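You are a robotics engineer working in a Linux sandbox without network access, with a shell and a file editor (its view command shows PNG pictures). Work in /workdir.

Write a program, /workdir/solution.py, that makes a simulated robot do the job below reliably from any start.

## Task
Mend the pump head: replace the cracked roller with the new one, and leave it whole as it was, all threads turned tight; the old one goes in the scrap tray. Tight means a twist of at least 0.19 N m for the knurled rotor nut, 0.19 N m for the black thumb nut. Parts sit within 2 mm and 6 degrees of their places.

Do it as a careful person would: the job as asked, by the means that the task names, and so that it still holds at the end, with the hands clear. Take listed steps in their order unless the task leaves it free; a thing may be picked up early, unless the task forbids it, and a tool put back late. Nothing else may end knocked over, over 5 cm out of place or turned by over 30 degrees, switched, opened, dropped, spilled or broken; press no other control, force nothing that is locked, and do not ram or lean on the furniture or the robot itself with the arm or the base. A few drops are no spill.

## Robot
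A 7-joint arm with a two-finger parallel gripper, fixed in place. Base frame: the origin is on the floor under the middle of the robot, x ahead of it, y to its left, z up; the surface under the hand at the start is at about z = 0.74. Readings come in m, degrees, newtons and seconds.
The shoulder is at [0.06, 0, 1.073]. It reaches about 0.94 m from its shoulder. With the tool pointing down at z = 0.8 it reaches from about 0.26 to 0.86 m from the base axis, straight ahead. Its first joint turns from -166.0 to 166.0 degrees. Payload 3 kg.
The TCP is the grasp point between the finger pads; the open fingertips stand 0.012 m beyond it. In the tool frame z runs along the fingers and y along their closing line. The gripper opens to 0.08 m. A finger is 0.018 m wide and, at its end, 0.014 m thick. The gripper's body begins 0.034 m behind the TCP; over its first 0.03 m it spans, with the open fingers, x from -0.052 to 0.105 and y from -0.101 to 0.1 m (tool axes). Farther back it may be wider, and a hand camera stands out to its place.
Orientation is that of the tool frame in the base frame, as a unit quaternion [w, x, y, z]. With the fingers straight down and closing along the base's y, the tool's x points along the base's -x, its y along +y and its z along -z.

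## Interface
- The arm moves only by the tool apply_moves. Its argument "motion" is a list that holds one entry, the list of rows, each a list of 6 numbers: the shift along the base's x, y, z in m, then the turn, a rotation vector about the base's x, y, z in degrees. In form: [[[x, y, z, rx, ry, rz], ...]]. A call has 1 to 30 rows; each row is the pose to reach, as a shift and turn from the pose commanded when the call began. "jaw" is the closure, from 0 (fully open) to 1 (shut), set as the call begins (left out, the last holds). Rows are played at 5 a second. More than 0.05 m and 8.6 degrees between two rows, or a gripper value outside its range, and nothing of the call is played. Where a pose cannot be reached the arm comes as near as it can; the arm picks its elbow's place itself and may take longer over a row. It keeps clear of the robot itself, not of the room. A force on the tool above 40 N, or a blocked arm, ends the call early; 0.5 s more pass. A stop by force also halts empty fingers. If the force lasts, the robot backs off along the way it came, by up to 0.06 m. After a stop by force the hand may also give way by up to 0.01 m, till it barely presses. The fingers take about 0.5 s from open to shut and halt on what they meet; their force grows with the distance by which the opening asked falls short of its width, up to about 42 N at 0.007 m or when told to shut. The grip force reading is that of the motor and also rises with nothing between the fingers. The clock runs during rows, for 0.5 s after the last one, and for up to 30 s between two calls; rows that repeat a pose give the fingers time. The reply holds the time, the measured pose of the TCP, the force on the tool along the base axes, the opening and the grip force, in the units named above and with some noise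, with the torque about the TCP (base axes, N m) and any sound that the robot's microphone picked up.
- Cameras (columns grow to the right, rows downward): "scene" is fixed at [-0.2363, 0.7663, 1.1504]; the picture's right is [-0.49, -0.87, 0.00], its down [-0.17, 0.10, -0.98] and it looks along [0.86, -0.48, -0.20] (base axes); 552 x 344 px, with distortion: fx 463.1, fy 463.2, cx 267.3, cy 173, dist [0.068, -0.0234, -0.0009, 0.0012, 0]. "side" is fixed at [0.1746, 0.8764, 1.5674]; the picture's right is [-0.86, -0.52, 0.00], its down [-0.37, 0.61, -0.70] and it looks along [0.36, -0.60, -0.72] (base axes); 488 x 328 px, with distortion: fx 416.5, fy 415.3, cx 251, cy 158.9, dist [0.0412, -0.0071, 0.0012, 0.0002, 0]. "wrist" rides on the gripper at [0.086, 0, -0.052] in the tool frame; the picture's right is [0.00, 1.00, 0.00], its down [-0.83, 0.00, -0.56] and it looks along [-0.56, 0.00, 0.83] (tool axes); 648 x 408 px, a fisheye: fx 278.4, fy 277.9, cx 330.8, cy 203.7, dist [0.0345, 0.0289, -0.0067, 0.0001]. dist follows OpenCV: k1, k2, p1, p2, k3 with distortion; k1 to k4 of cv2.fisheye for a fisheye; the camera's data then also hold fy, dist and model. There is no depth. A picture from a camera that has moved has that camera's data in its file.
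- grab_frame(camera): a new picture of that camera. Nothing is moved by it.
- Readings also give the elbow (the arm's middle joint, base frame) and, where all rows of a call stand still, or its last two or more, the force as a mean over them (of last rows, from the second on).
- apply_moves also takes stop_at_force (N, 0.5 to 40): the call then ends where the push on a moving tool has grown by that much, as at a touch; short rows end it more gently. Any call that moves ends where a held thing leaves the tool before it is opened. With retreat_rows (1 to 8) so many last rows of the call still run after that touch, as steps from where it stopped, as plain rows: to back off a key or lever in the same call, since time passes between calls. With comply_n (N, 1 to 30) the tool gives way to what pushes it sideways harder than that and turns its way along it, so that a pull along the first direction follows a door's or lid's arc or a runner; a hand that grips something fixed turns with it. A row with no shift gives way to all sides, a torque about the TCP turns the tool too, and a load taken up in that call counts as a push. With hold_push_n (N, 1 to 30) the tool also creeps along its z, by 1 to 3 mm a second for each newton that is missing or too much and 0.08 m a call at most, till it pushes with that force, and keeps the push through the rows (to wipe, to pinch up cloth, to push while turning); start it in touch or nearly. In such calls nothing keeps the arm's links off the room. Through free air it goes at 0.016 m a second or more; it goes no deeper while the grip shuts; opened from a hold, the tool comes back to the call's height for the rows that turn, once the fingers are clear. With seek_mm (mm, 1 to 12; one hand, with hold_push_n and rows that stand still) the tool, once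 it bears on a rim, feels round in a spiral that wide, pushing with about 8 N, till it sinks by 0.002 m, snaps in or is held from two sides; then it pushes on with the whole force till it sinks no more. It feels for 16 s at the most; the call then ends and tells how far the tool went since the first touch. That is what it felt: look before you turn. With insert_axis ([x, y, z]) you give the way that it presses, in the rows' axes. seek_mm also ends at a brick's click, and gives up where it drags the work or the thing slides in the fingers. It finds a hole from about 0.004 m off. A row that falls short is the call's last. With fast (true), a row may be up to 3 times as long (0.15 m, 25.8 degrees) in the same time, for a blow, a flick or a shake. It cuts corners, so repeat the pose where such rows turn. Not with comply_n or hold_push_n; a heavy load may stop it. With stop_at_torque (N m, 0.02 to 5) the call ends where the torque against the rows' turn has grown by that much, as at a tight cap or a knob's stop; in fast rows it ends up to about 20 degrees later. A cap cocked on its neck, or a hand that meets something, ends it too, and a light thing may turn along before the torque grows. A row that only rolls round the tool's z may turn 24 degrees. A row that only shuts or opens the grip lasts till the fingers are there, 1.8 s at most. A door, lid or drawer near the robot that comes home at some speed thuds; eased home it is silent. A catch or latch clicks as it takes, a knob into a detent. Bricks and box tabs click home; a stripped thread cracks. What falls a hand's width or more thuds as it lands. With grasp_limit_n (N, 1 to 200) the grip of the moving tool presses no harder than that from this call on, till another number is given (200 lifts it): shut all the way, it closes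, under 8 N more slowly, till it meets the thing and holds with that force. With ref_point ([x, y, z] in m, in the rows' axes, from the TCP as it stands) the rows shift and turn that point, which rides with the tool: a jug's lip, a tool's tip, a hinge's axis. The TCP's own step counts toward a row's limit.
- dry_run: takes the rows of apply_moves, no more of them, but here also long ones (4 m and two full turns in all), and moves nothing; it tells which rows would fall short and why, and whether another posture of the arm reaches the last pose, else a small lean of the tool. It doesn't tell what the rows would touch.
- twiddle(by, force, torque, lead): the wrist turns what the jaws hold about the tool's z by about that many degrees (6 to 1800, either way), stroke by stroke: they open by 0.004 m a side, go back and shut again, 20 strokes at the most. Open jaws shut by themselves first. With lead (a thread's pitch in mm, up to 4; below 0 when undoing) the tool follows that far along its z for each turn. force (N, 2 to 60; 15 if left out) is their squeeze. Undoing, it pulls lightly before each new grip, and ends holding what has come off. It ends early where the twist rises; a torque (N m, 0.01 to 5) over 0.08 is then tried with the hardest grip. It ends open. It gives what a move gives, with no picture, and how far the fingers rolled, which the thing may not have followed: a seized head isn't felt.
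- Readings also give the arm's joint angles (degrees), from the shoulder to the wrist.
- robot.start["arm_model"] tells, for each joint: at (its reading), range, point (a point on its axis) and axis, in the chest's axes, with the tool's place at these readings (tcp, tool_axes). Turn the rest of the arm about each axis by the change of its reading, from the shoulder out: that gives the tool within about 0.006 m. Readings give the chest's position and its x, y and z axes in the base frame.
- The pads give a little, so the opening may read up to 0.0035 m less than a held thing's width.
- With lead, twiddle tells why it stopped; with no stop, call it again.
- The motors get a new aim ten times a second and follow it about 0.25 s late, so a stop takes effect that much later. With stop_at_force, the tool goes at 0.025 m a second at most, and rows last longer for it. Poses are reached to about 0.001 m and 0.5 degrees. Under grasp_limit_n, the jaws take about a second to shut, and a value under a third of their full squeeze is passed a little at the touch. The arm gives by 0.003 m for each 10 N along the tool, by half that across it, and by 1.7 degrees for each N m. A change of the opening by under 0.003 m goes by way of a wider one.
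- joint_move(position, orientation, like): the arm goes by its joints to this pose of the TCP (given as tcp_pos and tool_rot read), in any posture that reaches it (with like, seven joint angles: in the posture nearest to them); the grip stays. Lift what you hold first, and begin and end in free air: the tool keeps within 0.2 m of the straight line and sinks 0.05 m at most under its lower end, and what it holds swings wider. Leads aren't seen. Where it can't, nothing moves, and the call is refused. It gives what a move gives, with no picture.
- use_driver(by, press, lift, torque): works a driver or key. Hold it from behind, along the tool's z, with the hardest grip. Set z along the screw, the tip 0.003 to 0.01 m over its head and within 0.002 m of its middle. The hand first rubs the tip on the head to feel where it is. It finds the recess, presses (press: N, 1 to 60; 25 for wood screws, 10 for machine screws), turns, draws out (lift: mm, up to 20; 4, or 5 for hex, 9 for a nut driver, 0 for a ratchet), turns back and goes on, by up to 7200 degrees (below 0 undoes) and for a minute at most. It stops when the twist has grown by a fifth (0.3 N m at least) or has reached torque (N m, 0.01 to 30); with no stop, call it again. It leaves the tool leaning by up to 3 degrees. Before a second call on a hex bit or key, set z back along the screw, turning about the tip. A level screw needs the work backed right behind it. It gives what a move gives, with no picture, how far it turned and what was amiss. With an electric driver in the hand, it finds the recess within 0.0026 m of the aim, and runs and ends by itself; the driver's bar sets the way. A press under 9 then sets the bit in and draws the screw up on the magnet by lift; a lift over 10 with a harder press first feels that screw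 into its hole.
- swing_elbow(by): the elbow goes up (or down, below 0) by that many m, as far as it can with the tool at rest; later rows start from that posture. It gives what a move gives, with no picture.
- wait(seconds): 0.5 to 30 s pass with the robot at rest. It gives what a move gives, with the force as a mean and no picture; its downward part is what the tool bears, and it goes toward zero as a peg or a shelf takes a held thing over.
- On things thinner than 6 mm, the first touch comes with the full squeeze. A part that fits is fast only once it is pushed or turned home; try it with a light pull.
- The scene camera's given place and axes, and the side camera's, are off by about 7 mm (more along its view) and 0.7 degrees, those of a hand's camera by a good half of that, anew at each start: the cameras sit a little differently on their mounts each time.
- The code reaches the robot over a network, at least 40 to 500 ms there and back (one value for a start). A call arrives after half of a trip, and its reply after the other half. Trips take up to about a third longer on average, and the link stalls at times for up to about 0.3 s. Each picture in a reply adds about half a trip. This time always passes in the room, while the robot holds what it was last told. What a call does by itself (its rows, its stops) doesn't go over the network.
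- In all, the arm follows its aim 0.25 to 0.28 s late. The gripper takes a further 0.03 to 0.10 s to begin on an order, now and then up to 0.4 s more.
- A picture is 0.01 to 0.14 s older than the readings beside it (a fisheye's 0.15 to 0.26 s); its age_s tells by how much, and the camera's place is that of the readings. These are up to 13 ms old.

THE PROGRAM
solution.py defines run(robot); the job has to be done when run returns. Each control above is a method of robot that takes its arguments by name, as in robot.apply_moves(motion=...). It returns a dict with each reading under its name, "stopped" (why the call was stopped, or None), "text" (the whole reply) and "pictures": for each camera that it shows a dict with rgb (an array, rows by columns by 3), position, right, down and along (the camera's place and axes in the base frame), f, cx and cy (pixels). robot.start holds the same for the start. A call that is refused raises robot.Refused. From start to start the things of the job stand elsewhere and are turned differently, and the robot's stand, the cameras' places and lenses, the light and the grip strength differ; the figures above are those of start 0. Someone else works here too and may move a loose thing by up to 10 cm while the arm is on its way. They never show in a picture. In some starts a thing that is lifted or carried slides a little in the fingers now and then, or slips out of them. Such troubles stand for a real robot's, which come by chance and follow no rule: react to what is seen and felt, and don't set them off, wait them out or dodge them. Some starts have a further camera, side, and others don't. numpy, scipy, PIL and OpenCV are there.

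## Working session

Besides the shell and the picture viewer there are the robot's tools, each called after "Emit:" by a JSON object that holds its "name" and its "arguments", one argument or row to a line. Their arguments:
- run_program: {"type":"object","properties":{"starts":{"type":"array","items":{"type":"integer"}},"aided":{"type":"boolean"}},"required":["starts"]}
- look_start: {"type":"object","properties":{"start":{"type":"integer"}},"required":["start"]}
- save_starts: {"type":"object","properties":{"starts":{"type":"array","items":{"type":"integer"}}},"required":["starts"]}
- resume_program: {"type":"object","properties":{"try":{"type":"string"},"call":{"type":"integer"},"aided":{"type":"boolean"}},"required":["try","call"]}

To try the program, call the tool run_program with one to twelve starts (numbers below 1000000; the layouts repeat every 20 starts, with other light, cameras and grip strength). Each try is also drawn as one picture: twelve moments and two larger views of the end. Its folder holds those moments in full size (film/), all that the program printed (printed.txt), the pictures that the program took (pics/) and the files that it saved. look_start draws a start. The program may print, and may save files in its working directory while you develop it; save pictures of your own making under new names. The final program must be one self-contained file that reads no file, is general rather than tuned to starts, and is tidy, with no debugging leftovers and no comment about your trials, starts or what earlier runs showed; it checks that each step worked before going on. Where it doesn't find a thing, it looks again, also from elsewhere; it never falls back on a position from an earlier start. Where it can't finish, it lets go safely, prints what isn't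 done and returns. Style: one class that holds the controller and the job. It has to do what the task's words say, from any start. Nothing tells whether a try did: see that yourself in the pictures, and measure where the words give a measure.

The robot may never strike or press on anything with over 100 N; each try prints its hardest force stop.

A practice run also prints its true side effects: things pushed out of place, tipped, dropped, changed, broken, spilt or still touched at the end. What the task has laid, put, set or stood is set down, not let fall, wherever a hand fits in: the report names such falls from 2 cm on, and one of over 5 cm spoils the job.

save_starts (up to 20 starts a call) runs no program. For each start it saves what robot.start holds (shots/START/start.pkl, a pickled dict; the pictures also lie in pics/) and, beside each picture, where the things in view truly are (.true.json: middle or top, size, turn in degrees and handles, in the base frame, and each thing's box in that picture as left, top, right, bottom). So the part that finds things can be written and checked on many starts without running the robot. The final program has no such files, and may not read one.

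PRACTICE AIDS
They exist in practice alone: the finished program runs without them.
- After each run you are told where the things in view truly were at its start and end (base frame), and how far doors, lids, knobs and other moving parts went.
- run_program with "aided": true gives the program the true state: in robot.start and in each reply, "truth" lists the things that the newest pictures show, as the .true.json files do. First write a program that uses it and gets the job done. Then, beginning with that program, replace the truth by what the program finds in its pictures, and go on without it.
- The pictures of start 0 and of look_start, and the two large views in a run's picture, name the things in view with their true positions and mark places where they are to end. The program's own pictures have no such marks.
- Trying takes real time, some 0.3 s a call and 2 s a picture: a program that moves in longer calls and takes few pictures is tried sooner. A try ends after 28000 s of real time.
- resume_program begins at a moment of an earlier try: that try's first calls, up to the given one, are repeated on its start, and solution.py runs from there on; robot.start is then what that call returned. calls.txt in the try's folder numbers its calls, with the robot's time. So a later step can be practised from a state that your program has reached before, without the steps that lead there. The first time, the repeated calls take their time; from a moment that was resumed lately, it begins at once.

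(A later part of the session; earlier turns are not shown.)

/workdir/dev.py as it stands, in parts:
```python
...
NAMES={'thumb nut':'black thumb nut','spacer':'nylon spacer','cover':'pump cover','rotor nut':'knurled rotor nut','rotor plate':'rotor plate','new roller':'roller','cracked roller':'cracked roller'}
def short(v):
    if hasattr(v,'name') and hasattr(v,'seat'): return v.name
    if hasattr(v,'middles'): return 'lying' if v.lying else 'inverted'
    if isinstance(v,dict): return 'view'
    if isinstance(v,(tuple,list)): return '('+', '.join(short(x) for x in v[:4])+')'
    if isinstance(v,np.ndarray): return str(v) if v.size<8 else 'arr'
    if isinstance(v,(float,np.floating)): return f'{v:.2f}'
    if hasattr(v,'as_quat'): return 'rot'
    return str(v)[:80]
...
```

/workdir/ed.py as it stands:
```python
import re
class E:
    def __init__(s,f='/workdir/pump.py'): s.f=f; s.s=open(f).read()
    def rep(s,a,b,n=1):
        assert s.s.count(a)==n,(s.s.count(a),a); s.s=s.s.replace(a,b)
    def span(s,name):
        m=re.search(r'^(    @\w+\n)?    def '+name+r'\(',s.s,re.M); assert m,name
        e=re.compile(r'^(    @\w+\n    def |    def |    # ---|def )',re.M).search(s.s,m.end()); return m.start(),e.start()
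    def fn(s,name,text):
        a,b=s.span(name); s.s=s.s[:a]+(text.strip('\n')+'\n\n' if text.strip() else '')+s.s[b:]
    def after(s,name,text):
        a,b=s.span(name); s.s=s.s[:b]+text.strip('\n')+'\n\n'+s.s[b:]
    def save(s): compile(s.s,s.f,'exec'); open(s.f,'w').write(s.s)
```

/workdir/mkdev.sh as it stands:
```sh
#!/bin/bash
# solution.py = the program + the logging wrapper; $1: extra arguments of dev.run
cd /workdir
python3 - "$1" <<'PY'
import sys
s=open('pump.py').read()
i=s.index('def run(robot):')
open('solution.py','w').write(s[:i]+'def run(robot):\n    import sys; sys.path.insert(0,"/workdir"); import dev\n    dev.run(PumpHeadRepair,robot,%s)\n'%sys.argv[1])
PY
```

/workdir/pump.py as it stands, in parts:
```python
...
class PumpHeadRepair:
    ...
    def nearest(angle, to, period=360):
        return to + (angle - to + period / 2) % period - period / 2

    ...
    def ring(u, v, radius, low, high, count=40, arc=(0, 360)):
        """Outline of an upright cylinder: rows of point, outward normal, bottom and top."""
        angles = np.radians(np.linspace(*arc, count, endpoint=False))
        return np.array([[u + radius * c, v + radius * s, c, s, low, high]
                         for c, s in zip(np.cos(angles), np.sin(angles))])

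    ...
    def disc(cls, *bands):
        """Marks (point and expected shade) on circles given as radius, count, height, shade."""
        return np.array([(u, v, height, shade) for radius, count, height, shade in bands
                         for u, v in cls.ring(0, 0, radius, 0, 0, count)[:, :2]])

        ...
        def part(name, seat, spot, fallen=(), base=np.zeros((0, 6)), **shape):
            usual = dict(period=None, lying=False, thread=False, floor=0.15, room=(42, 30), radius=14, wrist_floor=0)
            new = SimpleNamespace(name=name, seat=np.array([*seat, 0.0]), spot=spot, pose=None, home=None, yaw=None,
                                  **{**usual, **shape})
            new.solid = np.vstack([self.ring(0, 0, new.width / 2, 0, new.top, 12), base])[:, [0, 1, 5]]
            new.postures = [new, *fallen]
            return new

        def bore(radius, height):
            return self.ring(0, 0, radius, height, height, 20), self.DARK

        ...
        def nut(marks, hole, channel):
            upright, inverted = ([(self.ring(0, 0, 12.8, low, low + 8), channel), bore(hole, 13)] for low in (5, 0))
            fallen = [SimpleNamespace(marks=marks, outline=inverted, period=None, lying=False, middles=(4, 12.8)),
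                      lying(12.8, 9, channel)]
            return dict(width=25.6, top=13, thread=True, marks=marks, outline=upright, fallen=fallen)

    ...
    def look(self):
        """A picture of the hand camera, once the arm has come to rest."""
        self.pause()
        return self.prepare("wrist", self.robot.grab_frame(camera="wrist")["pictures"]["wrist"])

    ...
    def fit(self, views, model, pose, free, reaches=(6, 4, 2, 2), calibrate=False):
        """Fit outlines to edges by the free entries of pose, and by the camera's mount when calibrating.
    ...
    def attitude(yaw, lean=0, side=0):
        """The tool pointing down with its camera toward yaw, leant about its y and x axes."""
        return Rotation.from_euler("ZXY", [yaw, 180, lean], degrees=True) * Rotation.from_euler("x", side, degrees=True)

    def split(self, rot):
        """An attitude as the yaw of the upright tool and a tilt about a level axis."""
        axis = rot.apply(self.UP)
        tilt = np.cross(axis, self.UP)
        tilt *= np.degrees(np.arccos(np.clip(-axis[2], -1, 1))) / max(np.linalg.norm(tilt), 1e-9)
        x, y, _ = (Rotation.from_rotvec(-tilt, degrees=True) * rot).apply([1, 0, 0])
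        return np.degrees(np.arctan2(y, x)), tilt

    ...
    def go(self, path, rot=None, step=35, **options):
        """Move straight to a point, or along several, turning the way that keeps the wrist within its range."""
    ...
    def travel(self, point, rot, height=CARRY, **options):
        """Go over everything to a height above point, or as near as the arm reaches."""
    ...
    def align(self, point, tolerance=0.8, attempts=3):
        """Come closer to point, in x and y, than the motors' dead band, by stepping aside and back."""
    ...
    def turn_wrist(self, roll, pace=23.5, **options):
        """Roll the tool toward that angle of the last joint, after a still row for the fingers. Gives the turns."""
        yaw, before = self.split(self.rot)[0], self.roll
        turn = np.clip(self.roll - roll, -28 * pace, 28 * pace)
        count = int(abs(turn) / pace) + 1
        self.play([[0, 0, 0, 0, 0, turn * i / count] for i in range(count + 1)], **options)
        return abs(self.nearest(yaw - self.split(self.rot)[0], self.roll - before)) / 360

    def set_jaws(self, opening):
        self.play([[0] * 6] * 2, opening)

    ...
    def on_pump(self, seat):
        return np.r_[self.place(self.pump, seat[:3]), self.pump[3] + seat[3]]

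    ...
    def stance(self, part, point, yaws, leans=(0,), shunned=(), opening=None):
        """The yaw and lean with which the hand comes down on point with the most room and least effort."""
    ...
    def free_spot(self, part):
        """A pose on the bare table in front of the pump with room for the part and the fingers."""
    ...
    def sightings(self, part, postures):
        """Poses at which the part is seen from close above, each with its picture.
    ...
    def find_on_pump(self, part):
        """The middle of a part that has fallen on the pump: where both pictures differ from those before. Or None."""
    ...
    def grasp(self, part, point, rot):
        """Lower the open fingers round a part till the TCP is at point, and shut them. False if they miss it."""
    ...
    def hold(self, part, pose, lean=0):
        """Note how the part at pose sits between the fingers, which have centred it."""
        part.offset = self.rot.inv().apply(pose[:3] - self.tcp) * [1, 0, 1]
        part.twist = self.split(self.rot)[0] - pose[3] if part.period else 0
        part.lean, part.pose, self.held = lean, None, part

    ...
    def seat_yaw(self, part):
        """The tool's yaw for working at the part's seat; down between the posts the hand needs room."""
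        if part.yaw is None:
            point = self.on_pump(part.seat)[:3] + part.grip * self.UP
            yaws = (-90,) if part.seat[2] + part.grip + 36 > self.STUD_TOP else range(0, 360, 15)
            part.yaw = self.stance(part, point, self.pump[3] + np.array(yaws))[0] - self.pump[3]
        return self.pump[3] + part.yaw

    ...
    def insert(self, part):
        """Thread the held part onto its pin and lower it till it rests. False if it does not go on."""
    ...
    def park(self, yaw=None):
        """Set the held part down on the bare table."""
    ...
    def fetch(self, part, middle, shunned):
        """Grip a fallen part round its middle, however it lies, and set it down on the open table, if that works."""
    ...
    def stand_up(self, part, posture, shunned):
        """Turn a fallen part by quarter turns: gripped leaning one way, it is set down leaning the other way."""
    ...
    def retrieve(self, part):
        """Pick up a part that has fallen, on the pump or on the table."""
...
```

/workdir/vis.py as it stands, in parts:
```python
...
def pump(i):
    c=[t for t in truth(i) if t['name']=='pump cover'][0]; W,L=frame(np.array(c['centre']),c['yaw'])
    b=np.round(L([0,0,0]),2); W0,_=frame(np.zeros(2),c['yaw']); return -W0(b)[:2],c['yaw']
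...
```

```bash
cd /workdir; cat > tmp/p3.py <<'E'
import sys; sys.path.insert(0,'/workdir')
from ed import E
e=E()
e.fn('regrip','''
    def regrip(self, part, seat, turns_out, roll):
        """Open, roll the wrist back and follow a nut that stands so many turns above its seat.

        A nut gripped off its middle drags the pump along, so seat is corrected by what the shut fingers felt.
        """
        closing = self.rot.apply([0, 1, 0])[:2]
        seat[:2] += closing * ((self.tcp[:2] - seat[:2]) @ closing)
        height = seat[2] + np.clip(turns_out, 0, self.THREAD) + part.grip - 1
        self.held = None
        self.go(np.r_[seat[:2], max(height, self.pump[2] + part.wrist_floor)], opening=part.width + 9)
        self.turn_wrist(roll)
        self.align(seat)
''')
e.rep('''once it is free, else None."""
        for _ in range(14):''','''once it is free, else None."""
        seat = self.on_pump(part.seat)
        for _ in range(14):''')
e.rep("return self.on_pump(part.seat)[2] + min(turns, self.THREAD)","return seat[2] + min(turns, self.THREAD)")
e.rep("self.regrip(part, turns, self.ROLL_RANGE[1])","self.regrip(part, seat, turns, self.ROLL_RANGE[1])")
e.rep("self.regrip(part, self.THREAD - turns,","self.regrip(part, seat, self.THREAD - turns,")
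e.rep('''        turns = 0
        for stroke''','''        seat, turns = self.on_pump(part.seat), 0
        for stroke''')
e.rep("rest = point[2] + 3 + self.THREAD * part.thread","rest = point[2] + (self.THREAD + 2 if part.thread else 3)")
e.fn('pinned','''
    def pinned(self):
        """Whether something keeps the held part from moving sideways, either way, once the push is eased."""
        self.go(self.aim + 2 * self.UP)
        here = self.aim
        stops = [self.go(here + self.rot.apply([0, 3 * side, 0]), step=1, stop_at_force=3) for side in (1, -1)]
        self.go(here)
        return all(stops)
''')
e.rep('''        def nut(marks, hole, channel):
            upright, inverted = ([(self.ring(0, 0, 12.8, low, low + 8), channel), bore(hole, 13)] for low in (5, 0))
''','''        def nut(marks, hole, flank, channel):
            upright, inverted = ([(self.ring(0, 0, 12.8, top - flank, top), channel), bore(hole, 13)]
                                 for top in (13, 8))
''')
e.rep('''            floor=0.1, **nut(self.disc((1, 2, 13, 2.5), (6, 8, 13, 1), (10, 12, 13, 1), (19, 16, 9, 0)), 3.2, self.DARK)
''','''            floor=0.1, **nut(self.disc((1, 2, 13, 2.5), (6, 8, 13, 1), (10, 12, 13, 1), (19, 16, 9, 0)),
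                             hole=3.2, flank=8, channel=self.DARK)
''')
e.rep("                  4.2, None))","                  hole=4.2, flank=0, channel=None))")
e.fn('recognise','''
    def recognise(self, views, postures, pose):
        """The posture that fits the pictures best and its pose, or None. Two pictures also give the height."""
        free = (0, 1, 2)[:len(views) + 1]
        fits = [(posture, *self.fit(views, posture.outline, pose + [0, 0, 0, turn],
                                    (*free, 3) if posture.period else free, (5, 4, 2, 2)))
                for posture in postures for turn in range(0, 180 if posture.lying else 1, 30)]
        posture, pose, quality = max(fits, key=lambda found: found[2] - 0.1 * found[0].lying)
        return (posture, pose) if quality > (0.66 if posture.lying and len(views) == 1 else 0.5) else None
''')
e.rep('''                posture, pose, quality = self.recognise([view], postures, pose)
                if quality > (0.65 if posture.lying else 0.5):
                    yield pose, view
''','''                found = self.recognise([view], postures, pose)
                if found:
                    yield found[1], view
''')
e.fn('approach','''
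    def approach(self, part, postures, shunned):
        """Find the part on the table and hover close over it. Gives its posture, the tool's yaw and lean, or None."""
        for rough, far in self.sightings(part, postures):
            if part.period:
                rough[3] = self.nearest(rough[3], part.pose[3], part.period)
                yaws = rough[3] + self.seat_yaw(part) - self.on_pump(part.seat)[3] + np.arange(0, 360, part.period)
            else:
                yaws = self.pump[3] + np.arange(0, 360, 15)
            yaw, lean = self.stance(part, rough[:3] + part.grip * self.UP, yaws, (0, -8, -15, 10, 20, 30), shunned)
            if lean or part.home is None:
                part.home = self.free_spot(part)
            self.travel(rough, self.attitude(yaw, lean), opening=part.width + 10)
            self.go(rough[:3] + (part.grip + 55) * self.UP, step=4.5, stop_at_force=4)
            near = self.look()
            found = self.recognise([far, near], postures, rough)
            if not found or not 2.5 < found[1][2] - self.pump[2] < 8:
                # Unless the part is clearly raised, the table's height is better known than two pictures tell it.
                found = self.recognise([near], postures, rough)
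            if found:
                posture, part.pose = found
                return posture, yaw + (part.pose[3] - rough[3] if part.period else 0), lean
        return None
''')
e.fn('pick_up','''
    def pick_up(self, part, postures):
        """Take the part from the table, upright in the hand. False if it is not found in one of these postures."""
        shunned = []
        for _ in range(12):
            found = self.approach(part, postures, shunned)
            if not found:
                return False
            posture, yaw, lean = found
            if posture is not part:
                self.stand_up(part, posture, shunned)
            elif self.grasp(part, part.pose[:3] + (part.grip + abs(lean) / 10) * self.UP, self.attitude(yaw, lean)):
                self.hold(part, part.pose, lean)
                if not lean:
                    return True
                self.park()
            else:
                shunned.append(yaw)
        raise RuntimeError(f"the {part.name} could not be picked up")
''')
e.rep('''            middle = self.find_on_pump(part)
            if middle is None or self.fetch(part, middle, shunned):
                break
        self.pick_up(part)
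''','''            middle = None if part is self.cover else self.find_on_pump(part)
            if middle is None or self.fetch(part, middle, shunned):
                break
        if not self.pick_up(part, part.postures):
            raise RuntimeError(f"the {part.name} is lost or lies where the fingers cannot get at it")
''')
e.rep('''                if missing:
                    self.retrieve(part)
                else:
                    self.pick_up(part)
''','''                if missing or not self.pick_up(part, [part]):
                    self.retrieve(part)
''')
e.rep("(scores > 0.4) & resting","(scores > 0.18) & resting")
e.save()
E
python3 tmp/p3.py; awk 'length>120' pump.py; sed -i 's/def short(v):/def short(v):\n    if isinstance(v,list) and v and hasattr(v[0],"lying"): return f"{len(v)} postures"/' dev.py; ./mkdev.sh ""
```

```text
(no output)
```

Emit:
{"name": "run_program", "arguments": {
  "starts": [6,12,15],
  "aided": true
}}

```text
start 6: the program ran to its end; ended at 1517 s after 819 calls; force stops 0; side effects: none; picture: runs/022_start6/film.png
truly, at the start (base frame, m): roller middle [0.634, 0.393, 0.831], turned -45.0 degrees; roller middle [0.59, 0.381, 0.831], turned -45.0 degrees; roller middle [0.497, 0.3, 0.753], turned -145.0 degrees; rotor plate middle [0.619, 0.378, 0.853], turned -45.0 degrees; pump cover middle [0.615, 0.375, 0.899], turned -45.0 degrees; nylon spacer middle [0.566, 0.424, 0.897], turned -45.0 degrees; nylon spacer middle [0.664, 0.326, 0.897], turned -45.0 degrees; knurled rotor nut middle [0.615, 0.375, 0.868], turned -45.0 degrees; black thumb nut middle [0.566, 0.424, 0.907], turned -45.0 degrees; black thumb nut middle [0.664, 0.326, 0.907], turned -45.0 degrees; cracked roller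 middle [0.622, 0.35, 0.831], turned -45.0 degrees; scrap top [0.709, 0.192, 0.744], turned -59.0 degrees
truly, at the end (base frame, m): roller middle [0.646, 0.386, 0.831], turned -34.0 degrees; roller middle [0.605, 0.367, 0.831], turned -35.0 degrees; roller middle [0.642, 0.342, 0.831], turned -43.0 degrees; rotor plate middle [0.634, 0.37, 0.853], turned -35.0 degrees; pump cover middle [0.63, 0.366, 0.899], turned -34.0 degrees; nylon spacer middle [0.574, 0.404, 0.897], turned -37.0 degrees; nylon spacer middle [0.687, 0.326, 0.897], turned -30.0 degrees; knurled rotor nut middle [0.63, 0.365, 0.868], turned 156.0 degrees; black thumb nut middle [0.574, 0.404, 0.907], turned 175.0 degrees; black thumb nut middle [0.687, 0.326, 0.907], turned 175.0 degrees; cracked roller middle [0.711, 0.189, 0.757], turned -180.0 degrees; scrap top [0.709, 0.192, 0.744], turned -59.0 degrees; roller pump middle [0.63, 0.365, 0.826], turned -34.0 degrees; spares dish middle [0.46, 0.502, 0.746], turned -39.0 degrees; pump leaflet middle [0.751, 0.611, 0.873], turned -52.0 degrees; scrap tray middle [0.709, 0.192, 0.751], turned -59.0 degrees
The pump head is mended.

start 12: the program ran to its end; ended at 1444 s after 737 calls; force stops 0; side effects: none; picture: runs/022_start12/film.png
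truly, at the start (base frame, m): roller middle [0.598, 0.358, 0.831], turned -45.0 degrees; roller middle [0.555, 0.346, 0.831], turned -45.0 degrees; roller middle [0.464, 0.278, 0.753], turned 40.0 degrees; rotor plate middle [0.584, 0.343, 0.853], turned -45.0 degrees; pump cover middle [0.58, 0.339, 0.899], turned -45.0 degrees; nylon spacer middle [0.531, 0.388, 0.897], turned -45.0 degrees; nylon spacer middle [0.629, 0.291, 0.897], turned -45.0 degrees; knurled rotor nut middle [0.58, 0.339, 0.868], turned -45.0 degrees; black thumb nut middle [0.531, 0.388, 0.907], turned -45.0 degrees; black thumb nut middle [0.629, 0.291, 0.907], turned -45.0 degrees; cracked roller middle [0.587, 0.314, 0.831], turned -45.0 degrees; scrap top [0.683, 0.166, 0.744], turned -154.0 degrees
truly, at the end (base frame, m): roller middle [0.597, 0.358, 0.831], turned -44.0 degrees; roller middle [0.553, 0.345, 0.831], turned -44.0 degrees; roller middle [0.585, 0.314, 0.831], turned 175.0 degrees; rotor plate middle [0.582, 0.343, 0.853], turned -44.0 degrees; pump cover middle [0.579, 0.339, 0.899], turned -44.0 degrees; nylon spacer middle [0.529, 0.387, 0.897], turned -50.0 degrees; nylon spacer middle [0.628, 0.291, 0.897], turned -45.0 degrees; knurled rotor nut middle [0.578, 0.339, 0.868], turned 165.0 degrees; black thumb nut middle [0.529, 0.388, 0.907], turned 175.0 degrees; black thumb nut middle [0.627, 0.291, 0.907], turned -172.0 degrees; cracked roller middle [0.681, 0.165, 0.757], turned -88.0 degrees; scrap top [0.683, 0.166, 0.744], turned -154.0 degrees; roller pump middle [0.578, 0.339, 0.826], turned -44.0 degrees; spares dish middle [0.424, 0.467, 0.746], turned -39.0 degrees; pump leaflet middle [0.813, 0.537, 0.873], turned -48.0 degrees; scrap tray middle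 [0.683, 0.166, 0.751], turned -154.0 degrees
The pump head is mended.

start 15: the program ran to its end; ended at 1320 s after 729 calls; force stops 0; side effects: none; picture: runs/022_start15/film.png
truly, at the start (base frame, m): roller middle [0.669, 0.429, 0.831], turned -45.0 degrees; roller middle [0.625, 0.417, 0.831], turned -45.0 degrees; roller middle [0.434, 0.44, 0.753], turned 13.0 degrees; rotor plate middle [0.654, 0.414, 0.853], turned -45.0 degrees; pump cover middle [0.651, 0.41, 0.899], turned -45.0 degrees; nylon spacer middle [0.602, 0.459, 0.897], turned -45.0 degrees; nylon spacer middle [0.699, 0.361, 0.897], turned -45.0 degrees; knurled rotor nut middle [0.651, 0.41, 0.868], turned -45.0 degrees; black thumb nut middle [0.602, 0.459, 0.907], turned -45.0 degrees; black thumb nut middle [0.699, 0.361, 0.907], turned -45.0 degrees; cracked roller middle [0.657, 0.385, 0.831], turned -45.0 degrees; scrap top [0.766, 0.26, 0.744], turned -72.0 degrees
truly, at the end (base frame, m): roller middle [0.67, 0.429, 0.831], turned -45.0 degrees; roller middle [0.627, 0.417, 0.831], turned -45.0 degrees; roller middle [0.658, 0.385, 0.831], turned 102.0 degrees; rotor plate middle [0.655, 0.414, 0.853], turned -45.0 degrees; pump cover middle [0.651, 0.41, 0.899], turned -45.0 degrees; nylon spacer middle [0.603, 0.459, 0.897], turned -45.0 degrees; nylon spacer middle [0.701, 0.362, 0.897], turned -45.0 degrees; knurled rotor nut middle [0.651, 0.411, 0.868], turned -94.0 degrees; black thumb nut middle [0.602, 0.459, 0.907], turned -96.0 degrees; black thumb nut middle [0.7, 0.362, 0.907], turned -178.0 degrees; cracked roller middle [0.768, 0.257, 0.757], turned -15.0 degrees; scrap top [0.766, 0.26, 0.744], turned -72.0 degrees; roller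 pump middle [0.651, 0.411, 0.826], turned -45.0 degrees; pump leaflet middle [0.744, 0.604, 0.873], turned -48.0 degrees; spares dish middle [0.495, 0.537, 0.746], turned -39.0 degrees; scrap tray middle [0.766, 0.26, 0.751], turned -72.0 degrees
The pump head is mended.
```

```bash
cd /workdir; cat > mv.sh <<'E'
#!/bin/bash
# where the pump moved, and calls with large side forces
for r in "$@"; do echo "== $r"; python3 - $r <<'P'
import re,sys,numpy as np
last=None; step=''
for l in open(sys.argv[1]+'/log.txt'):
    m=re.search(r'> ((remove|install) .*)',l)
    if m: step=m[1]
    m=re.search(r' pump \[([^\]]*)\]',l)
    if m:
        p=np.array([float(x) for x in m[1].split()])
        if last is not None and (np.hypot(*(p-last)[:2])>1.4 or abs(p[3]-last[3])>1): print(l.split()[0],'MOVED',(p-last).round(1),step)
        last=p
    m=re.search(r'F=\[([^\]]*)\]',l)
    if m and np.linalg.norm([float(x) for x in m[1].split()][:2])>7: print(step,re.sub(' +',' ',l)[:150].rstrip())
P
done
E
chmod +x mv.sh; ./mv.sh runs/022*
```

```text
== runs/022_start12
731 MOVED [-1.7  1.3  0.   0.6] install thumb nut
== runs/022_start15
remove thumb nut  70 89.5 . apply 10 {'jaw': 1.0} [-68.9 -1.6 178.2] j7=-186 F=[-7.3 -6. 4.3] Mz=0.05 w=25.1
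install rotor nut  447 809.2 . apply 12 {'stop_at_torque': 0.15, 'hold_push_n': 4, 'jaw': 1.0} [ 1.4 -0.7 145.3] j7=80 F=[6.8 2.3 3.4] Mz=-0.02 w=24.3
install thumb nut  682 1232.8 . apply 13 {'stop_at_torque': 0.15, 'hold_push_n': 4, 'jaw': 1.0} [-67.3 -0.6 181.6] j7=82 F=[8.5 3.8 2.2] Mz=0.06 w=24.4
== runs/022_start6
install rotor nut  432 779.4 . apply 12 {'stop_at_torque': 0.15, 'hold_push_n': 4, 'jaw': 1.0} [ 1. -0.1 145.9] j7=78 F=[7.5 2.3 3.3] Mz=-0.01 w=25.0
install thumb nut  601 1083.6 . apply 13 {'stop_at_torque': 0.15, 'hold_push_n': 4, 'jaw': 1.0} [ 71.8 -4.2 181.3] j7=83 F=[5.4 4.6 3.9] Mz=-0.01 w=24.9
install thumb nut  605 1093.9 . apply 13 {'stop_at_torque': 0.15, 'hold_push_n': 4, 'jaw': 1.0} [ 70.9 -4.4 176.4] j7=80 F=[ 1.7 -6.9 3. ] Mz=-0.01 w=24.6
install thumb nut  624 1132.5 . apply 13 {'stop_at_torque': 0.15, 'jaw': 1.0} [ 71.5 -6.2 178.5] j7=80 F=[ 6.1 -4.5 0.3] Mz=0.02 w=24.3
install thumb nut  627 1140.0 . apply 13 {'stop_at_torque': 0.15, 'jaw': 1.0} [ 71.5 -6.5 177.3] j7=80 F=[ 6.2 -10. 0.1] Mz=-0.04 w=24.1
install thumb nut  629 1144.2 . apply 13 [ 69.3 -5.9 177.1] j7=-181 F=[ 8.3 -9.2 -0.3] Mz=-0.06 w=35.6
install thumb nut  631 1151.3 . apply 25 {'stop_at_torque': 0.15, 'jaw': 1.0} [ 75.1 -5.4 177.1] j7=80 F=[ 6.1 -10.4 -0.8] Mz=-0.05 w=24.6
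install thumb nut  633 1155.7 . apply 13 [ 63.8 -5.3 176.6] j7=-179 F=[-6.7 -5.7 1.5] Mz=-0.15 w=34.7
643 MOVED [ 17.8 -10.1   0.   10.5] install thumb nut
811 MOVED [-2.5  1.6  0.   0.3] install thumb nut
```

```bash
cd /workdir; awk '$1>=583 && $1<=660' runs/022_start6/log.txt | grep -vE 'picture [0-9]|> track_pump|< track_pump' | sed -E "s/stop_at_/s_/g; s/ +/ /g" | cut -c1-170
```

```text
 583 1031.7 < candidates thumb nut = ([466.3 175.9 739.6 314.8]) cpu 0.0
 583 1031.7 < recognise = (thumb nut, [466.8 176.8 739.6 314.8]) cpu 0.0
 583 1031.7 < stance thumb nut = (584.83, 0) cpu 0.0
 584 1032.8 . apply 2 {'jaw': 0.55} [ 36.5 -245. 214.9] j7=-23 F=[-0.5 0.3 0.7] Mz=-0.03 w=35.3 
 585 1039.4 . apply 30 {'s_force': 4} [ 35.2 -244.2 84. ] j7=-16 F=[ 1. -0.3 0.7] Mz=0.0 w=35.3 
 586 1041.0 . apply 5 {'s_force': 4} [ 35.1 -244.5 71.1] j7=-14 F=[-0.1 -0.3 0.1] Mz=0.01 w=35.3 
 587 1042.2 . wait {'seconds': 0.6} [ 35.1 -244.5 71.2] j7=-14 F=[0.1 0.1 0.2] Mz=0.02 w=35.3 
 588 1042.2 < recognise = (thumb nut, [466.8 176.6 740.2 314.8]) cpu 0.0
 588 1042.2 < recognise = (thumb nut, [467.1 176.9 739.6 314.8]) cpu 0.0
 588 1042.2 < approach thumb nut = (thumb nut, 584.83, 0) cpu 0.2
 588 1042.2 T approach thumb nut thumb nut [ 35.5 -244.3 0. ] err [ 0.1 -0.1 -0.4] tilt 0
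 588 1042.2 > grasp thumb nut [467.1 176.9 755.6] rot
 589 1045.3 . apply 12 {'s_force': 4} [ 35.6 -243.6 28.8] j7=-12 F=[0. 0.4 0. ] Mz=0.01 w=35.3 
 590 1047.1 . apply 6 {'s_force': 4} [ 35.6 -243.3 15.7] j7=-11 F=[ 0. -0.9 -0.3] Mz=-0.03 w=35.3 
 591 1048.3 . apply 2 {'jaw': 1.0} [ 35.6 -243.3 15.7] j7=-11 F=[-0. 0. 0.1] Mz=-0.03 w=24.9 
 591 1048.3 < grasp thumb nut = True cpu 0.0
 591 1048.3 < pick_up thumb nut = True cpu 0.2
 591 1048.3 > insert thumb nut
 591 1048.3 > carry [663.1 325. 916.3] rot
 592 1050.3 . apply 7 [ 35.8 -243.9 92.5] j7=-16 F=[-0.7 0. 0.5] Mz=-0.02 w=24.9 
 593 1055.1 . apply 21 [ 69. -0.6 201.4] j7=-162 F=[-0.4 0.2 -0.3] Mz=-0.03 w=24.9 
 593 1055.1 < carry = None cpu 0.0
 593 1055.1 > pump_unmoved
 594 1056.3 . wait {'seconds': 0.6} [ 68.7 -0.6 201.6] j7=-162 F=[0.3 0.2 0.1] Mz=0.0 w=24.9 
 595 1056.3 T inhand thumb nut true [ 1.8 -0. 15.2] believed [ 1. 0. 15.7] tilt 0 twist 178.1
 595 1056.3 < pump_unmoved = True cpu 0.0
 596 1058.0 . apply 5 {'s_force': 4} [ 68.4 -0.4 191.7] j7=-162 F=[-0.4 0.8 -0.2] Mz=0.0 w=24.9 
 597 1059.2 . apply 3 {'s_force': 5} [ 68.6 -0.4 191.7] j7=-162 F=[0.1 0. 0.2] Mz=-0.04 w=24.9 
 598 1060.4 . apply 3 {'s_force': 5} [ 68.7 -1.7 191.4] j7=-162 F=[-0.2 -0.7 -0.1] Mz=0.01 w=24.9 
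 599 1062.0 . apply 14 {'s_force': 4} [ 68.9 -0.8 186.8] j7=-162 F=[-1. 0.4 0. ] Mz=0.0 w=24.9 r 5: TOUCH 
 600 1079.5 . apply 5 {'hold_push_n': 8, 'seek_mm': 3} [ 70.3 -4.9 182.3] j7=-160 F=[-0.9 -0.3 6.5] Mz=-0.03 w=24.9 
 600 1079.5 < insert thumb nut = True cpu 0.1
 600 1079.5 > screw_on thumb nut
 601 1083.6 . apply 13 {'s_torque': 0.15, 'hold_push_n': 4, 'jaw': 1.0} [ 71.8 -4.2 181.3] j7=83 F=[5.4 4.6 3.9] Mz=-0.01 w=24.9 
 602 1084.5 . apply 2 {'jaw': 0.57} [ 69.5 -6.7 177.2] j7=83 F=[1. 0.8 0.4] Mz=0.01 w=34.9 
 603 1087.9 . apply 14 [ 70.1 -7.7 177.4] j7=-180 F=[ 0.8 -0.6 0.9] Mz=-0.02 w=34.9 
 604 1089.2 . apply 3 {'s_force': 5} [ 68.6 -3.6 177.4] j7=-179 F=[ 0.3 -1.3 -0.6] Mz=0.0 w=34.9 
 605 1093.9 . apply 13 {'s_torque': 0.15, 'hold_push_n': 4, 'jaw': 1.0} [ 70.9 -4.4 176.4] j7=80 F=[ 1.7 -6.9 3. ] Mz=-0.01 w=24.6 
 606 1094.9 . apply 2 {'jaw': 0.57} [ 66.3 -3.4 177.5] j7=81 F=[-0.1 0.4 0.1] Mz=-0.02 w=34.6 
 607 1098.1 . apply 13 [ 66.4 -3.9 177.9] j7=-180 F=[ 1.3 -1.5 -1.6] Mz=0.05 w=34.6 
 608 1099.3 . apply 3 {'s_force': 5} [ 67.4 -3.6 177.9] j7=-180 F=[0.3 0. 0.4] Mz=0.0 w=34.6 
 609 1102.7 . apply 13 {'s_torque': 0.15, 'jaw': 1.0} [ 71. -4.8 177. ] j7=80 F=[ 2.4 -6.2 0.6] Mz=0.01 w=24.6 
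 610 1103.6 . apply 2 {'jaw': 0.57} [ 65.5 -3.3 180.2] j7=81 F=[ 0.1 0.5 -0.2] Mz=-0.01 w=34.7 
 611 1106.8 . apply 13 [ 66.6 -2.6 180.5] j7=-181 F=[ 1.6 -0.1 -0.1] Mz=0.02 w=34.7 
 612 1108.0 . apply 3 {'s_force': 5} [ 67. -4.4 179.9] j7=-181 F=[0.4 0.5 0.1] Mz=0.01 w=34.7 
 613 1109.2 . apply 3 {'s_force': 5} [ 66.9 -4. 179.8] j7=-181 F=[ 0. -0.4 -0.1] Mz=0.03 w=34.7 
 614 1110.4 . apply 3 {'s_force': 5} [ 67.9 -4.3 179.9] j7=-181 F=[-0.5 -0.3 -0.4] Mz=0.0 w=34.7 
 615 1113.8 . apply 13 {'s_torque': 0.15, 'jaw': 1.0} [ 71. -5.1 178.9] j7=80 F=[ 3.8 -0.6 0.3] Mz=-0.01 w=24.4 
 616 1114.8 . apply 2 {'jaw': 0.57} [ 67.2 -3.9 179.2] j7=81 F=[ 0.6 -0.1 -0.6] Mz=-0.01 w=34.0 
 617 1118.0 . apply 13 [ 67.1 -3.8 179.8] j7=-181 F=[ 3. 0. -0.2] Mz=-0.01 w=35.0 
 618 1119.1 . apply 3 {'s_force': 5} [ 67.4 -4.4 179. ] j7=-181 F=[ 0.4 -0.5 0.6] Mz=0.04 w=34.3 
 619 1122.5 . apply 13 {'s_torque': 0.15, 'jaw': 1.0} [ 71.3 -5.6 177.8] j7=80 F=[ 2.3 -5.9 0. ] Mz=0.0 w=24.4 
 620 1123.5 . apply 2 {'jaw': 0.57} [ 65.5 -3.8 179.2] j7=81 F=[ 0.1 0.2 -0.5] Mz=0.03 w=34.5 
 621 1126.7 . apply 13 [ 67. -3.8 179.1] j7=-181 F=[ 3.3 -3.3 -1.7] Mz=0.02 w=34.7 
 622 1127.9 . apply 3 {'s_force': 5} [ 67.1 -3.7 179.1] j7=-181 F=[ 2. -1.7 -0.6] Mz=0.03 w=34.6 
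 623 1129.1 . apply 3 {'s_force': 5} [ 67.6 -4.9 179.5] j7=-181 F=[1.1 0.4 0.8] Mz=-0.03 w=34.6 
 624 1132.5 . apply 13 {'s_torque': 0.15, 'jaw': 1.0} [ 71.5 -6.2 178.5] j7=80 F=[ 6.1 -4.5 0.3] Mz=0.02 w=24.3 
 625 1133.5 . apply 2 {'jaw': 0.57} [ 65.5 -4.9 178.4] j7=81 F=[-1.4 1.1 -0.2] Mz=-0.02 w=34.6 
 626 1136.7 . apply 13 [ 67.6 -5.8 178.1] j7=-181 F=[ 4.1 -3.7 -0.4] Mz=0.0 w=34.8 
 627 1140.0 . apply 13 {'s_torque': 0.15, 'jaw': 1.0} [ 71.5 -6.5 177.3] j7=80 F=[ 6.2 -10. 0.1] Mz=-0.04 w=24.1 
 628 1141.0 . apply 2 {'jaw': 0.57} [ 61.7 -3.6 177.4] j7=81 F=[ 0.2 -0.3 -0.3] Mz=0.01 w=34.5 
 629 1144.2 . apply 13 [ 69.3 -5.9 177.1] j7=-181 F=[ 8.3 -9.2 -0.3] Mz=-0.06 w=35.6 
 630 1145.5 . apply 3 {'s_force': 5} [ 69.8 -3.9 176.9] j7=-181 F=[ 1.6 -2.1 -2. ] Mz=0.03 w=34.6 r 3: TOUCH 
 631 1151.3 . apply 25 {'s_torque': 0.15, 'jaw': 1.0} [ 75.1 -5.4 177.1] j7=80 F=[ 6.1 -10.4 -0.8] Mz=-0.05 w=24.6 
 632 1152.3 . apply 2 {'jaw': 0.57} [ 62.8 -2.5 176.8] j7=81 F=[-0.2 0.2 -0.9] Mz=0.02 w=34.6 
 633 1155.7 . apply 13 [ 63.8 -5.3 176.6] j7=-179 F=[-6.7 -5.7 1.5] Mz=-0.15 w=34.7 
 634 1156.7 . apply 3 {'s_force': 5} [ 65.4 -5.4 176.4] j7=-180 F=[-3.1 -2.6 -0.2] Mz=-0.07 w=34.6 r 2: TOUCH 
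 635 1162.5 . apply 25 {'s_torque': 0.15, 'jaw': 1.0} [ 63.5 -4.7 176.8] j7=80 F=[-5.6 1.1 0.9] Mz=0.03 w=0.0 
 635 1162.5 < screw_on thumb nut = False cpu 0.2
 636 1164.1 . apply 2 {'jaw': 0.55} [ 62. -4.5 177.2] j7=80 F=[-4. 2.1 0.8] Mz=0.12 w=35.7 
 636 1164.1 > feel thumb nut
 637 1165.2 . apply 3 [ 65.6 -4.1 215.2] j7=80 F=[0.3 0.2 0.4] Mz=0.0 w=35.9 
 638 1168.7 . apply 14 [ 1.5 -0. 215. ] j7=-8 F=[ 0.4 -0.7 0.3] Mz=-0.02 w=35.9 
 639 1169.8 . wait {'seconds': 0.6} [ 1.5 -0. 215. ] j7=-8 F=[-0.3 0.2 0.3] Mz=-0.01 w=35.9 
 641 1171.2 . apply 3 [ 1.4 0. 215. ] j7=-19 F=[-0.2 -0.8 0.2] Mz=0.01 w=35.9 
 642 1172.4 . wait {'seconds': 0.6} [ 1.3 0. 215.1] j7=-19 F=[-0. -0.3 0.1] Mz=0.01 w=35.9 
 643 1172.4 pump [633.2 364.2 739.6 325.3]
 644 1173.9 . apply 3 {'jaw': 0.88} [ 71.7 -0.5 214.9] j7=-25 F=[ 0.2 -0.8 -0.1] Mz=0.02 w=10.1 
 645 1175.1 . apply 3 [ 69.2 -0.1 203. ] j7=-24 F=[ 1.1 -0.4 -0.8] Mz=0.02 w=10.1 
 646 1176.9 . apply 6 {'s_force': 5} [ 69.2 0.4 189.7] j7=-24 F=[ 0.3 0.3 -0.5] Mz=0.01 w=10.1 
 647 1178.1 . apply 7 {'s_force': 4} [ 69.2 0.3 189.7] j7=-24 F=[-0.3 -0.6 0.2] Mz=0.08 w=10.1 r 4: TOUCH 
 648 1179.3 . apply 3 [ 68.7 0.1 214.7] j7=-24 F=[ 0.5 -0.4 -0.1] Mz=-0.01 w=10.1 
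 648 1179.3 < feel thumb nut = 3.42 cpu 0.2
 648 1179.3 > take_off thumb nut 3.42
 649 1180.5 . apply 3 [ -0.3 -0.4 215.5] j7=-19 F=[0. 0.7 0.3] Mz=0.0 w=10.1 
 650 1181.7 . wait {'seconds': 0.6} [ -0.2 -0.4 215.6] j7=-19 F=[-0. 0. 0.1] Mz=0.0 w=10.1 
 651 1181.7 pump [633.2 364.2 739.6 325.3]
 652 1183.2 . apply 3 {'jaw': 0.55} [ 70. -1.2 214.6] j7=-24 F=[ 0.1 -0.6 0.1] Mz=0.01 w=36.1 
 652 1183.2 > grasp thumb nut [690. 324.9 920. ] rot
 653 1185.2 . apply 7 {'s_force': 4} [ 68.9 0.4 194.3] j7=-24 F=[-0.2 0.1 1.3] Mz=0.01 w=36.1 
 654 1187.0 . apply 6 {'s_force': 4} [ 68.9 0.3 180.3] j7=-24 F=[0.2 0.3 0.5] Mz=0.0 w=36.1 
 655 1188.1 . apply 2 {'jaw': 1.0} [ 68.9 0.3 180.3] j7=-24 F=[-0.4 -0. -0.1] Mz=-0.02 w=24.9 
 655 1188.1 < grasp thumb nut = True cpu 0.0
 655 1188.1 > unscrew thumb nut 3.42
 656 1190.6 . apply 9 {'jaw': 1.0} [ 68.9 -0.3 180.8] j7=-187 F=[ 0.5 -1.2 -0.2] Mz=-0.01 w=24.9 
 657 1191.6 . apply 2 {'jaw': 0.57} [ 69. 0.8 179.6] j7=-188 F=[-0.6 -0.7 0.2] Mz=-0.01 w=34.7 
 658 1195.0 . apply 14 [ 69.3 0.5 180.1] j7=80 F=[-0.3 0.1 1. ] Mz=0.01 w=34.7 
 659 1198.4 . apply 13 {'jaw': 1.0} [ 68.8 0.5 180.8] j7=-181 F=[0.3 0.1 2. ] Mz=-0.02 w=24.6 
 660 1199.6 . apply 2 {'jaw': 0.57} [ 68.8 0.6 180.7] j7=-180 F=[-0.3 -0.3 0.3] Mz=-0.02 w=34.5 
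```

```bash
cd /workdir; cat > tmp/p4.py <<'E'
import sys; sys.path.insert(0,'/workdir')
from ed import E
e=E()
e.fn('regrip','''
    def regrip(self, part, turns_out, roll):
        """Open, roll the wrist back and follow a nut that stands so many turns above its seat.

        The hand returns to where the nut had drawn it, since a nut gripped off its middle drags the pump along.
        """
        height = max(part.seat[2] + np.clip(turns_out, 0, self.THREAD) + part.grip - 1, part.wrist_floor)
        point = np.r_[self.tcp[:2], self.pump[2] + height]
        self.held = None
        self.set_jaws(part.width + 12)
        self.go(point)
        self.turn_wrist(roll)
        self.align(point)
''')
e.rep('''once it is free, else None."""
        seat = self.on_pump(part.seat)
''','''once it is free, else None."""
''')
e.rep("return seat[2] + min(turns, self.THREAD)","return self.on_pump(part.seat)[2] + min(turns, self.THREAD)")
e.rep("self.regrip(part, seat, turns,","self.regrip(part, turns,")
e.rep("self.regrip(part, seat, self.THREAD - turns,","self.regrip(part, self.THREAD - turns,")
e.rep("seat, turns = self.on_pump(part.seat), 0","turns = 0")
e.save()
E
python3 tmp/p4.py; ./mkdev.sh ""; sed -n '/def take_off/,/def regrip/p' pump.py; grep -h 'T inhand' runs/02*/log.txt | sed -E 's/^ *[0-9]+ +[0-9.]+ +T inhand //' | cut -c1-110
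```

```text
    def take_off(self, part, raised=0):
        """Grip the part at its seat, or so much above, undo it if it is a nut, and lift it off its pin."""
        self.track_pump()
        pose = self.on_pump(part.seat) + [0, 0, raised, 0]
        point = np.r_[pose[:2], max(pose[2] + part.grip, self.pump[2] + part.wrist_floor)]
        rot = self.attitude(self.seat_yaw(part))
        self.travel(point, rot, opening=part.width + 10)
        if not self.grasp(part, point, rot):
            return False
        foot = self.unscrew(part, raised) if part.thread else pose[2]
        if foot is None:
            self.release(part)
            return False
        pose[2] = foot
        self.hold(part, pose)
        free = self.tcp[2] + self.pump[2] + part.entry - pose[2] + 5
        for force in (10, 15, 20):
            if not self.lower(free, step=3, force=force):
                return True
            self.align(self.tool_for(part, pose, self.split(self.rot)[0])[0])
        self.release(part)
        return False

    def regrip(self, part, turns_out, roll):
cracked roller true [ 0.1 -0.2 28.3] believed [ 0.2 -0.  28.4] tilt 0 twist -0.4
new roller true [ 0.2  0.1 27.8] believed [-0.3  0.  27.8] tilt 0 twist -74.6
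rotor plate true [-2.1  4.3 18.3] believed [ 0.4 -0.  20.7] tilt 0 twist -30.7
rotor nut true [ 1.2 -0.3 17.6] believed [ 0.8  0.  18.3] tilt 0 twist -168.3
cover true [ 0.3 -0.2 19.5] believed [ 0.2 -0.  20.4] tilt 0 twist -0.3
spacer true [ 0.5 -0.4 15.1] believed [ 0.2 -0.  15.8] tilt 0 twist -90.5
spacer true [ 0.1 -0.2 14.3] believed [-0.2 -0.  15.7] tilt 0 twist -91.5
thumb nut true [ 0.5 -0.  14.4] believed [-0.   0.  15.7] tilt 0 twist 166.7
thumb nut true [-0.2 -0.1 14. ] believed [-0.   0.  15.7] tilt 0 twist 166.8
thumb nut true [-0.6  0.2 16. ] believed [-0.8 -0.  16.2] tilt 0 twist -43.4
cracked roller true [ 0.3 -0.4 27.5] believed [ 0.  -0.  27.9] tilt 0 twist -1.0
new roller true [-0.8  0.5 27.9] believed [-0.7  0.  28.1] tilt 0 twist -137.3
rotor plate true [-2.9  3.3 19.6] believed [ 0.3  0.  20.5] tilt 0 twist -30.7
rotor nut true [-0.1  0.4 17.3] believed [-0.8 -0.  18.4] tilt 0 twist -165.1
cover true [-0.3  0.  19.5] believed [-0.6 -0.  20. ] tilt 0 twist -0.2
spacer true [-0.2 -0.2 14.9] believed [-0.2  0.  15.3] tilt 0 twist -90.3
spacer true [-0.2 -0.1 15. ] believed [-1.2  0.  15.7] tilt 0 twist -90.4
thumb nut true [-0.8 -0.1 17.3] believed [-0.1 -0.  16. ] tilt 0 twist -178.5
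thumb nut true [-1.2 -0.3 15.7] believed [-0.4 -0.  15.8] tilt 0 twist -167.5
cracked roller true [ 0.2  0.2 27.8] believed [ 0.3  0.  28.4] tilt 0 twist 0.6
new roller true [ 1.8  0.1 27.1] believed [ 0.4  0.  27.4] tilt 0 twist 10.5
rotor plate true [-1.5  3.5 18.6] believed [ 0.1  0.  20.3] tilt 0 twist -30.8
rotor nut true [ 3.3 -0.1 14.4] believed [ 0.6 -0.  17.5] tilt 0 twist -157.4
cracked roller true [-1.   0.1 28.4] believed [-0.3  0.  28.4] tilt 0 twist -1.6
new roller true [ 0.  -0.3 27.9] believed [ 0.2 -0.  28.2] tilt 0 twist 141.3
rotor plate true [-2.9  3.9 19.5] believed [ 0.  -0.  19.5] tilt 0 twist -30.4
rotor nut true [ 0.4 -0.2 17.4] believed [-0.   0.  17.8] tilt 0 twist -157.8
cover true [ 0.7  0.  19.2] believed [ 0.3 -0.  19.5] tilt 0 twist -0.1
spacer true [-0.5  0.  14.7] believed [-0.3 -0.  14.8] tilt 0 twist -89.8
spacer true [ 0.8  0.3 13.8] believed [ 0.5 -0.  14.6] tilt 0 twist -89.8
thumb nut true [-0.  -0.5 15.6] believed [ 0.1 -0.  16.1] tilt 0 twist 169.1
thumb nut true [-0.6  0.3 13.9] believed [-1.3 -0.  14.9] tilt 0 twist -166.0
cracked roller true [ 1.1  0.1 26.5] believed [ 0.9  0.  27.4] tilt 0 twist -0.1
new roller true [ 1.4  0.3 28.1] believed [ 0.5 -0.  28.3] tilt 0 twist -146.8
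rotor plate true [-2.2  4.2 19.7] believed [ 0.3  0.  20.2] tilt 0 twist -30.8
rotor nut true [ 2.1 -0.4 17.4] believed [ 0.9  0.  18.2] tilt 0 twist 99.5
cover true [-0.9 -0.3 18.2] believed [-1.1 -0.  19.1] tilt 0 twist 0.1
spacer true [ 1.5 -0.  15.1] believed [ 0.9  0.  16.1] tilt 0 twist -90.0
spacer true [ 0.6  0.  13.8] believed [ 0.1  0.  15. ] tilt 1 twist -89.1
thumb nut true [ 0.6 -0.  15.2] believed [ 0.8 -0.  16.1] tilt 1 twist 171.1
thumb nut true [ 1.3  0.1 14.6] believed [ 1.2 -0.  15.9] tilt 0 twist 102.2
cracked roller true [ 0.9  0.1 26.8] believed [ 0.6  0.  27.6] tilt 0 twist 0.0
new roller true [ 0.9  0.1 27.2] believed [-0.1 -0.  27.6] tilt 0 twist 10.9
rotor plate true [-2.9 -3.9 20. ] believed [ 0.3 -0.  20.6] tilt 0 twist -29.6
rotor nut true [ 1.9 -0.1 17.8] believed [ 0.7 -0.  18.2] tilt 0 twist -151.8
cover true [ 0.6  0.3 19.5] believed [-0.1  0.  19.6] tilt 0 twist -0.2
spacer true [ 0.7  0.1 14.7] believed [-0.1 -0.  14.3] tilt 1 twist -90.3
spacer true [ 1.1 -0.1 14.3] believed [ 0.3  0.  15.3] tilt 0 twist -90.3
thumb nut true [ 1.8 -0.  15.2] believed [ 1.   0.  15.7] tilt 0 twist 178.1
thumb nut true [ 1.2 -0.2 15.2] believed [ 0.5  0.  16. ] tilt 0 twist 179.3
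thumb nut true [ 0.6 -0.  15.6] believed [ 0.5  0.  16. ] tilt 0 twist 179.2
thumb nut true [ 0.3  0.1 15.7] believed [-0.3  0.  16.1] tilt 0 twist -172.2
```

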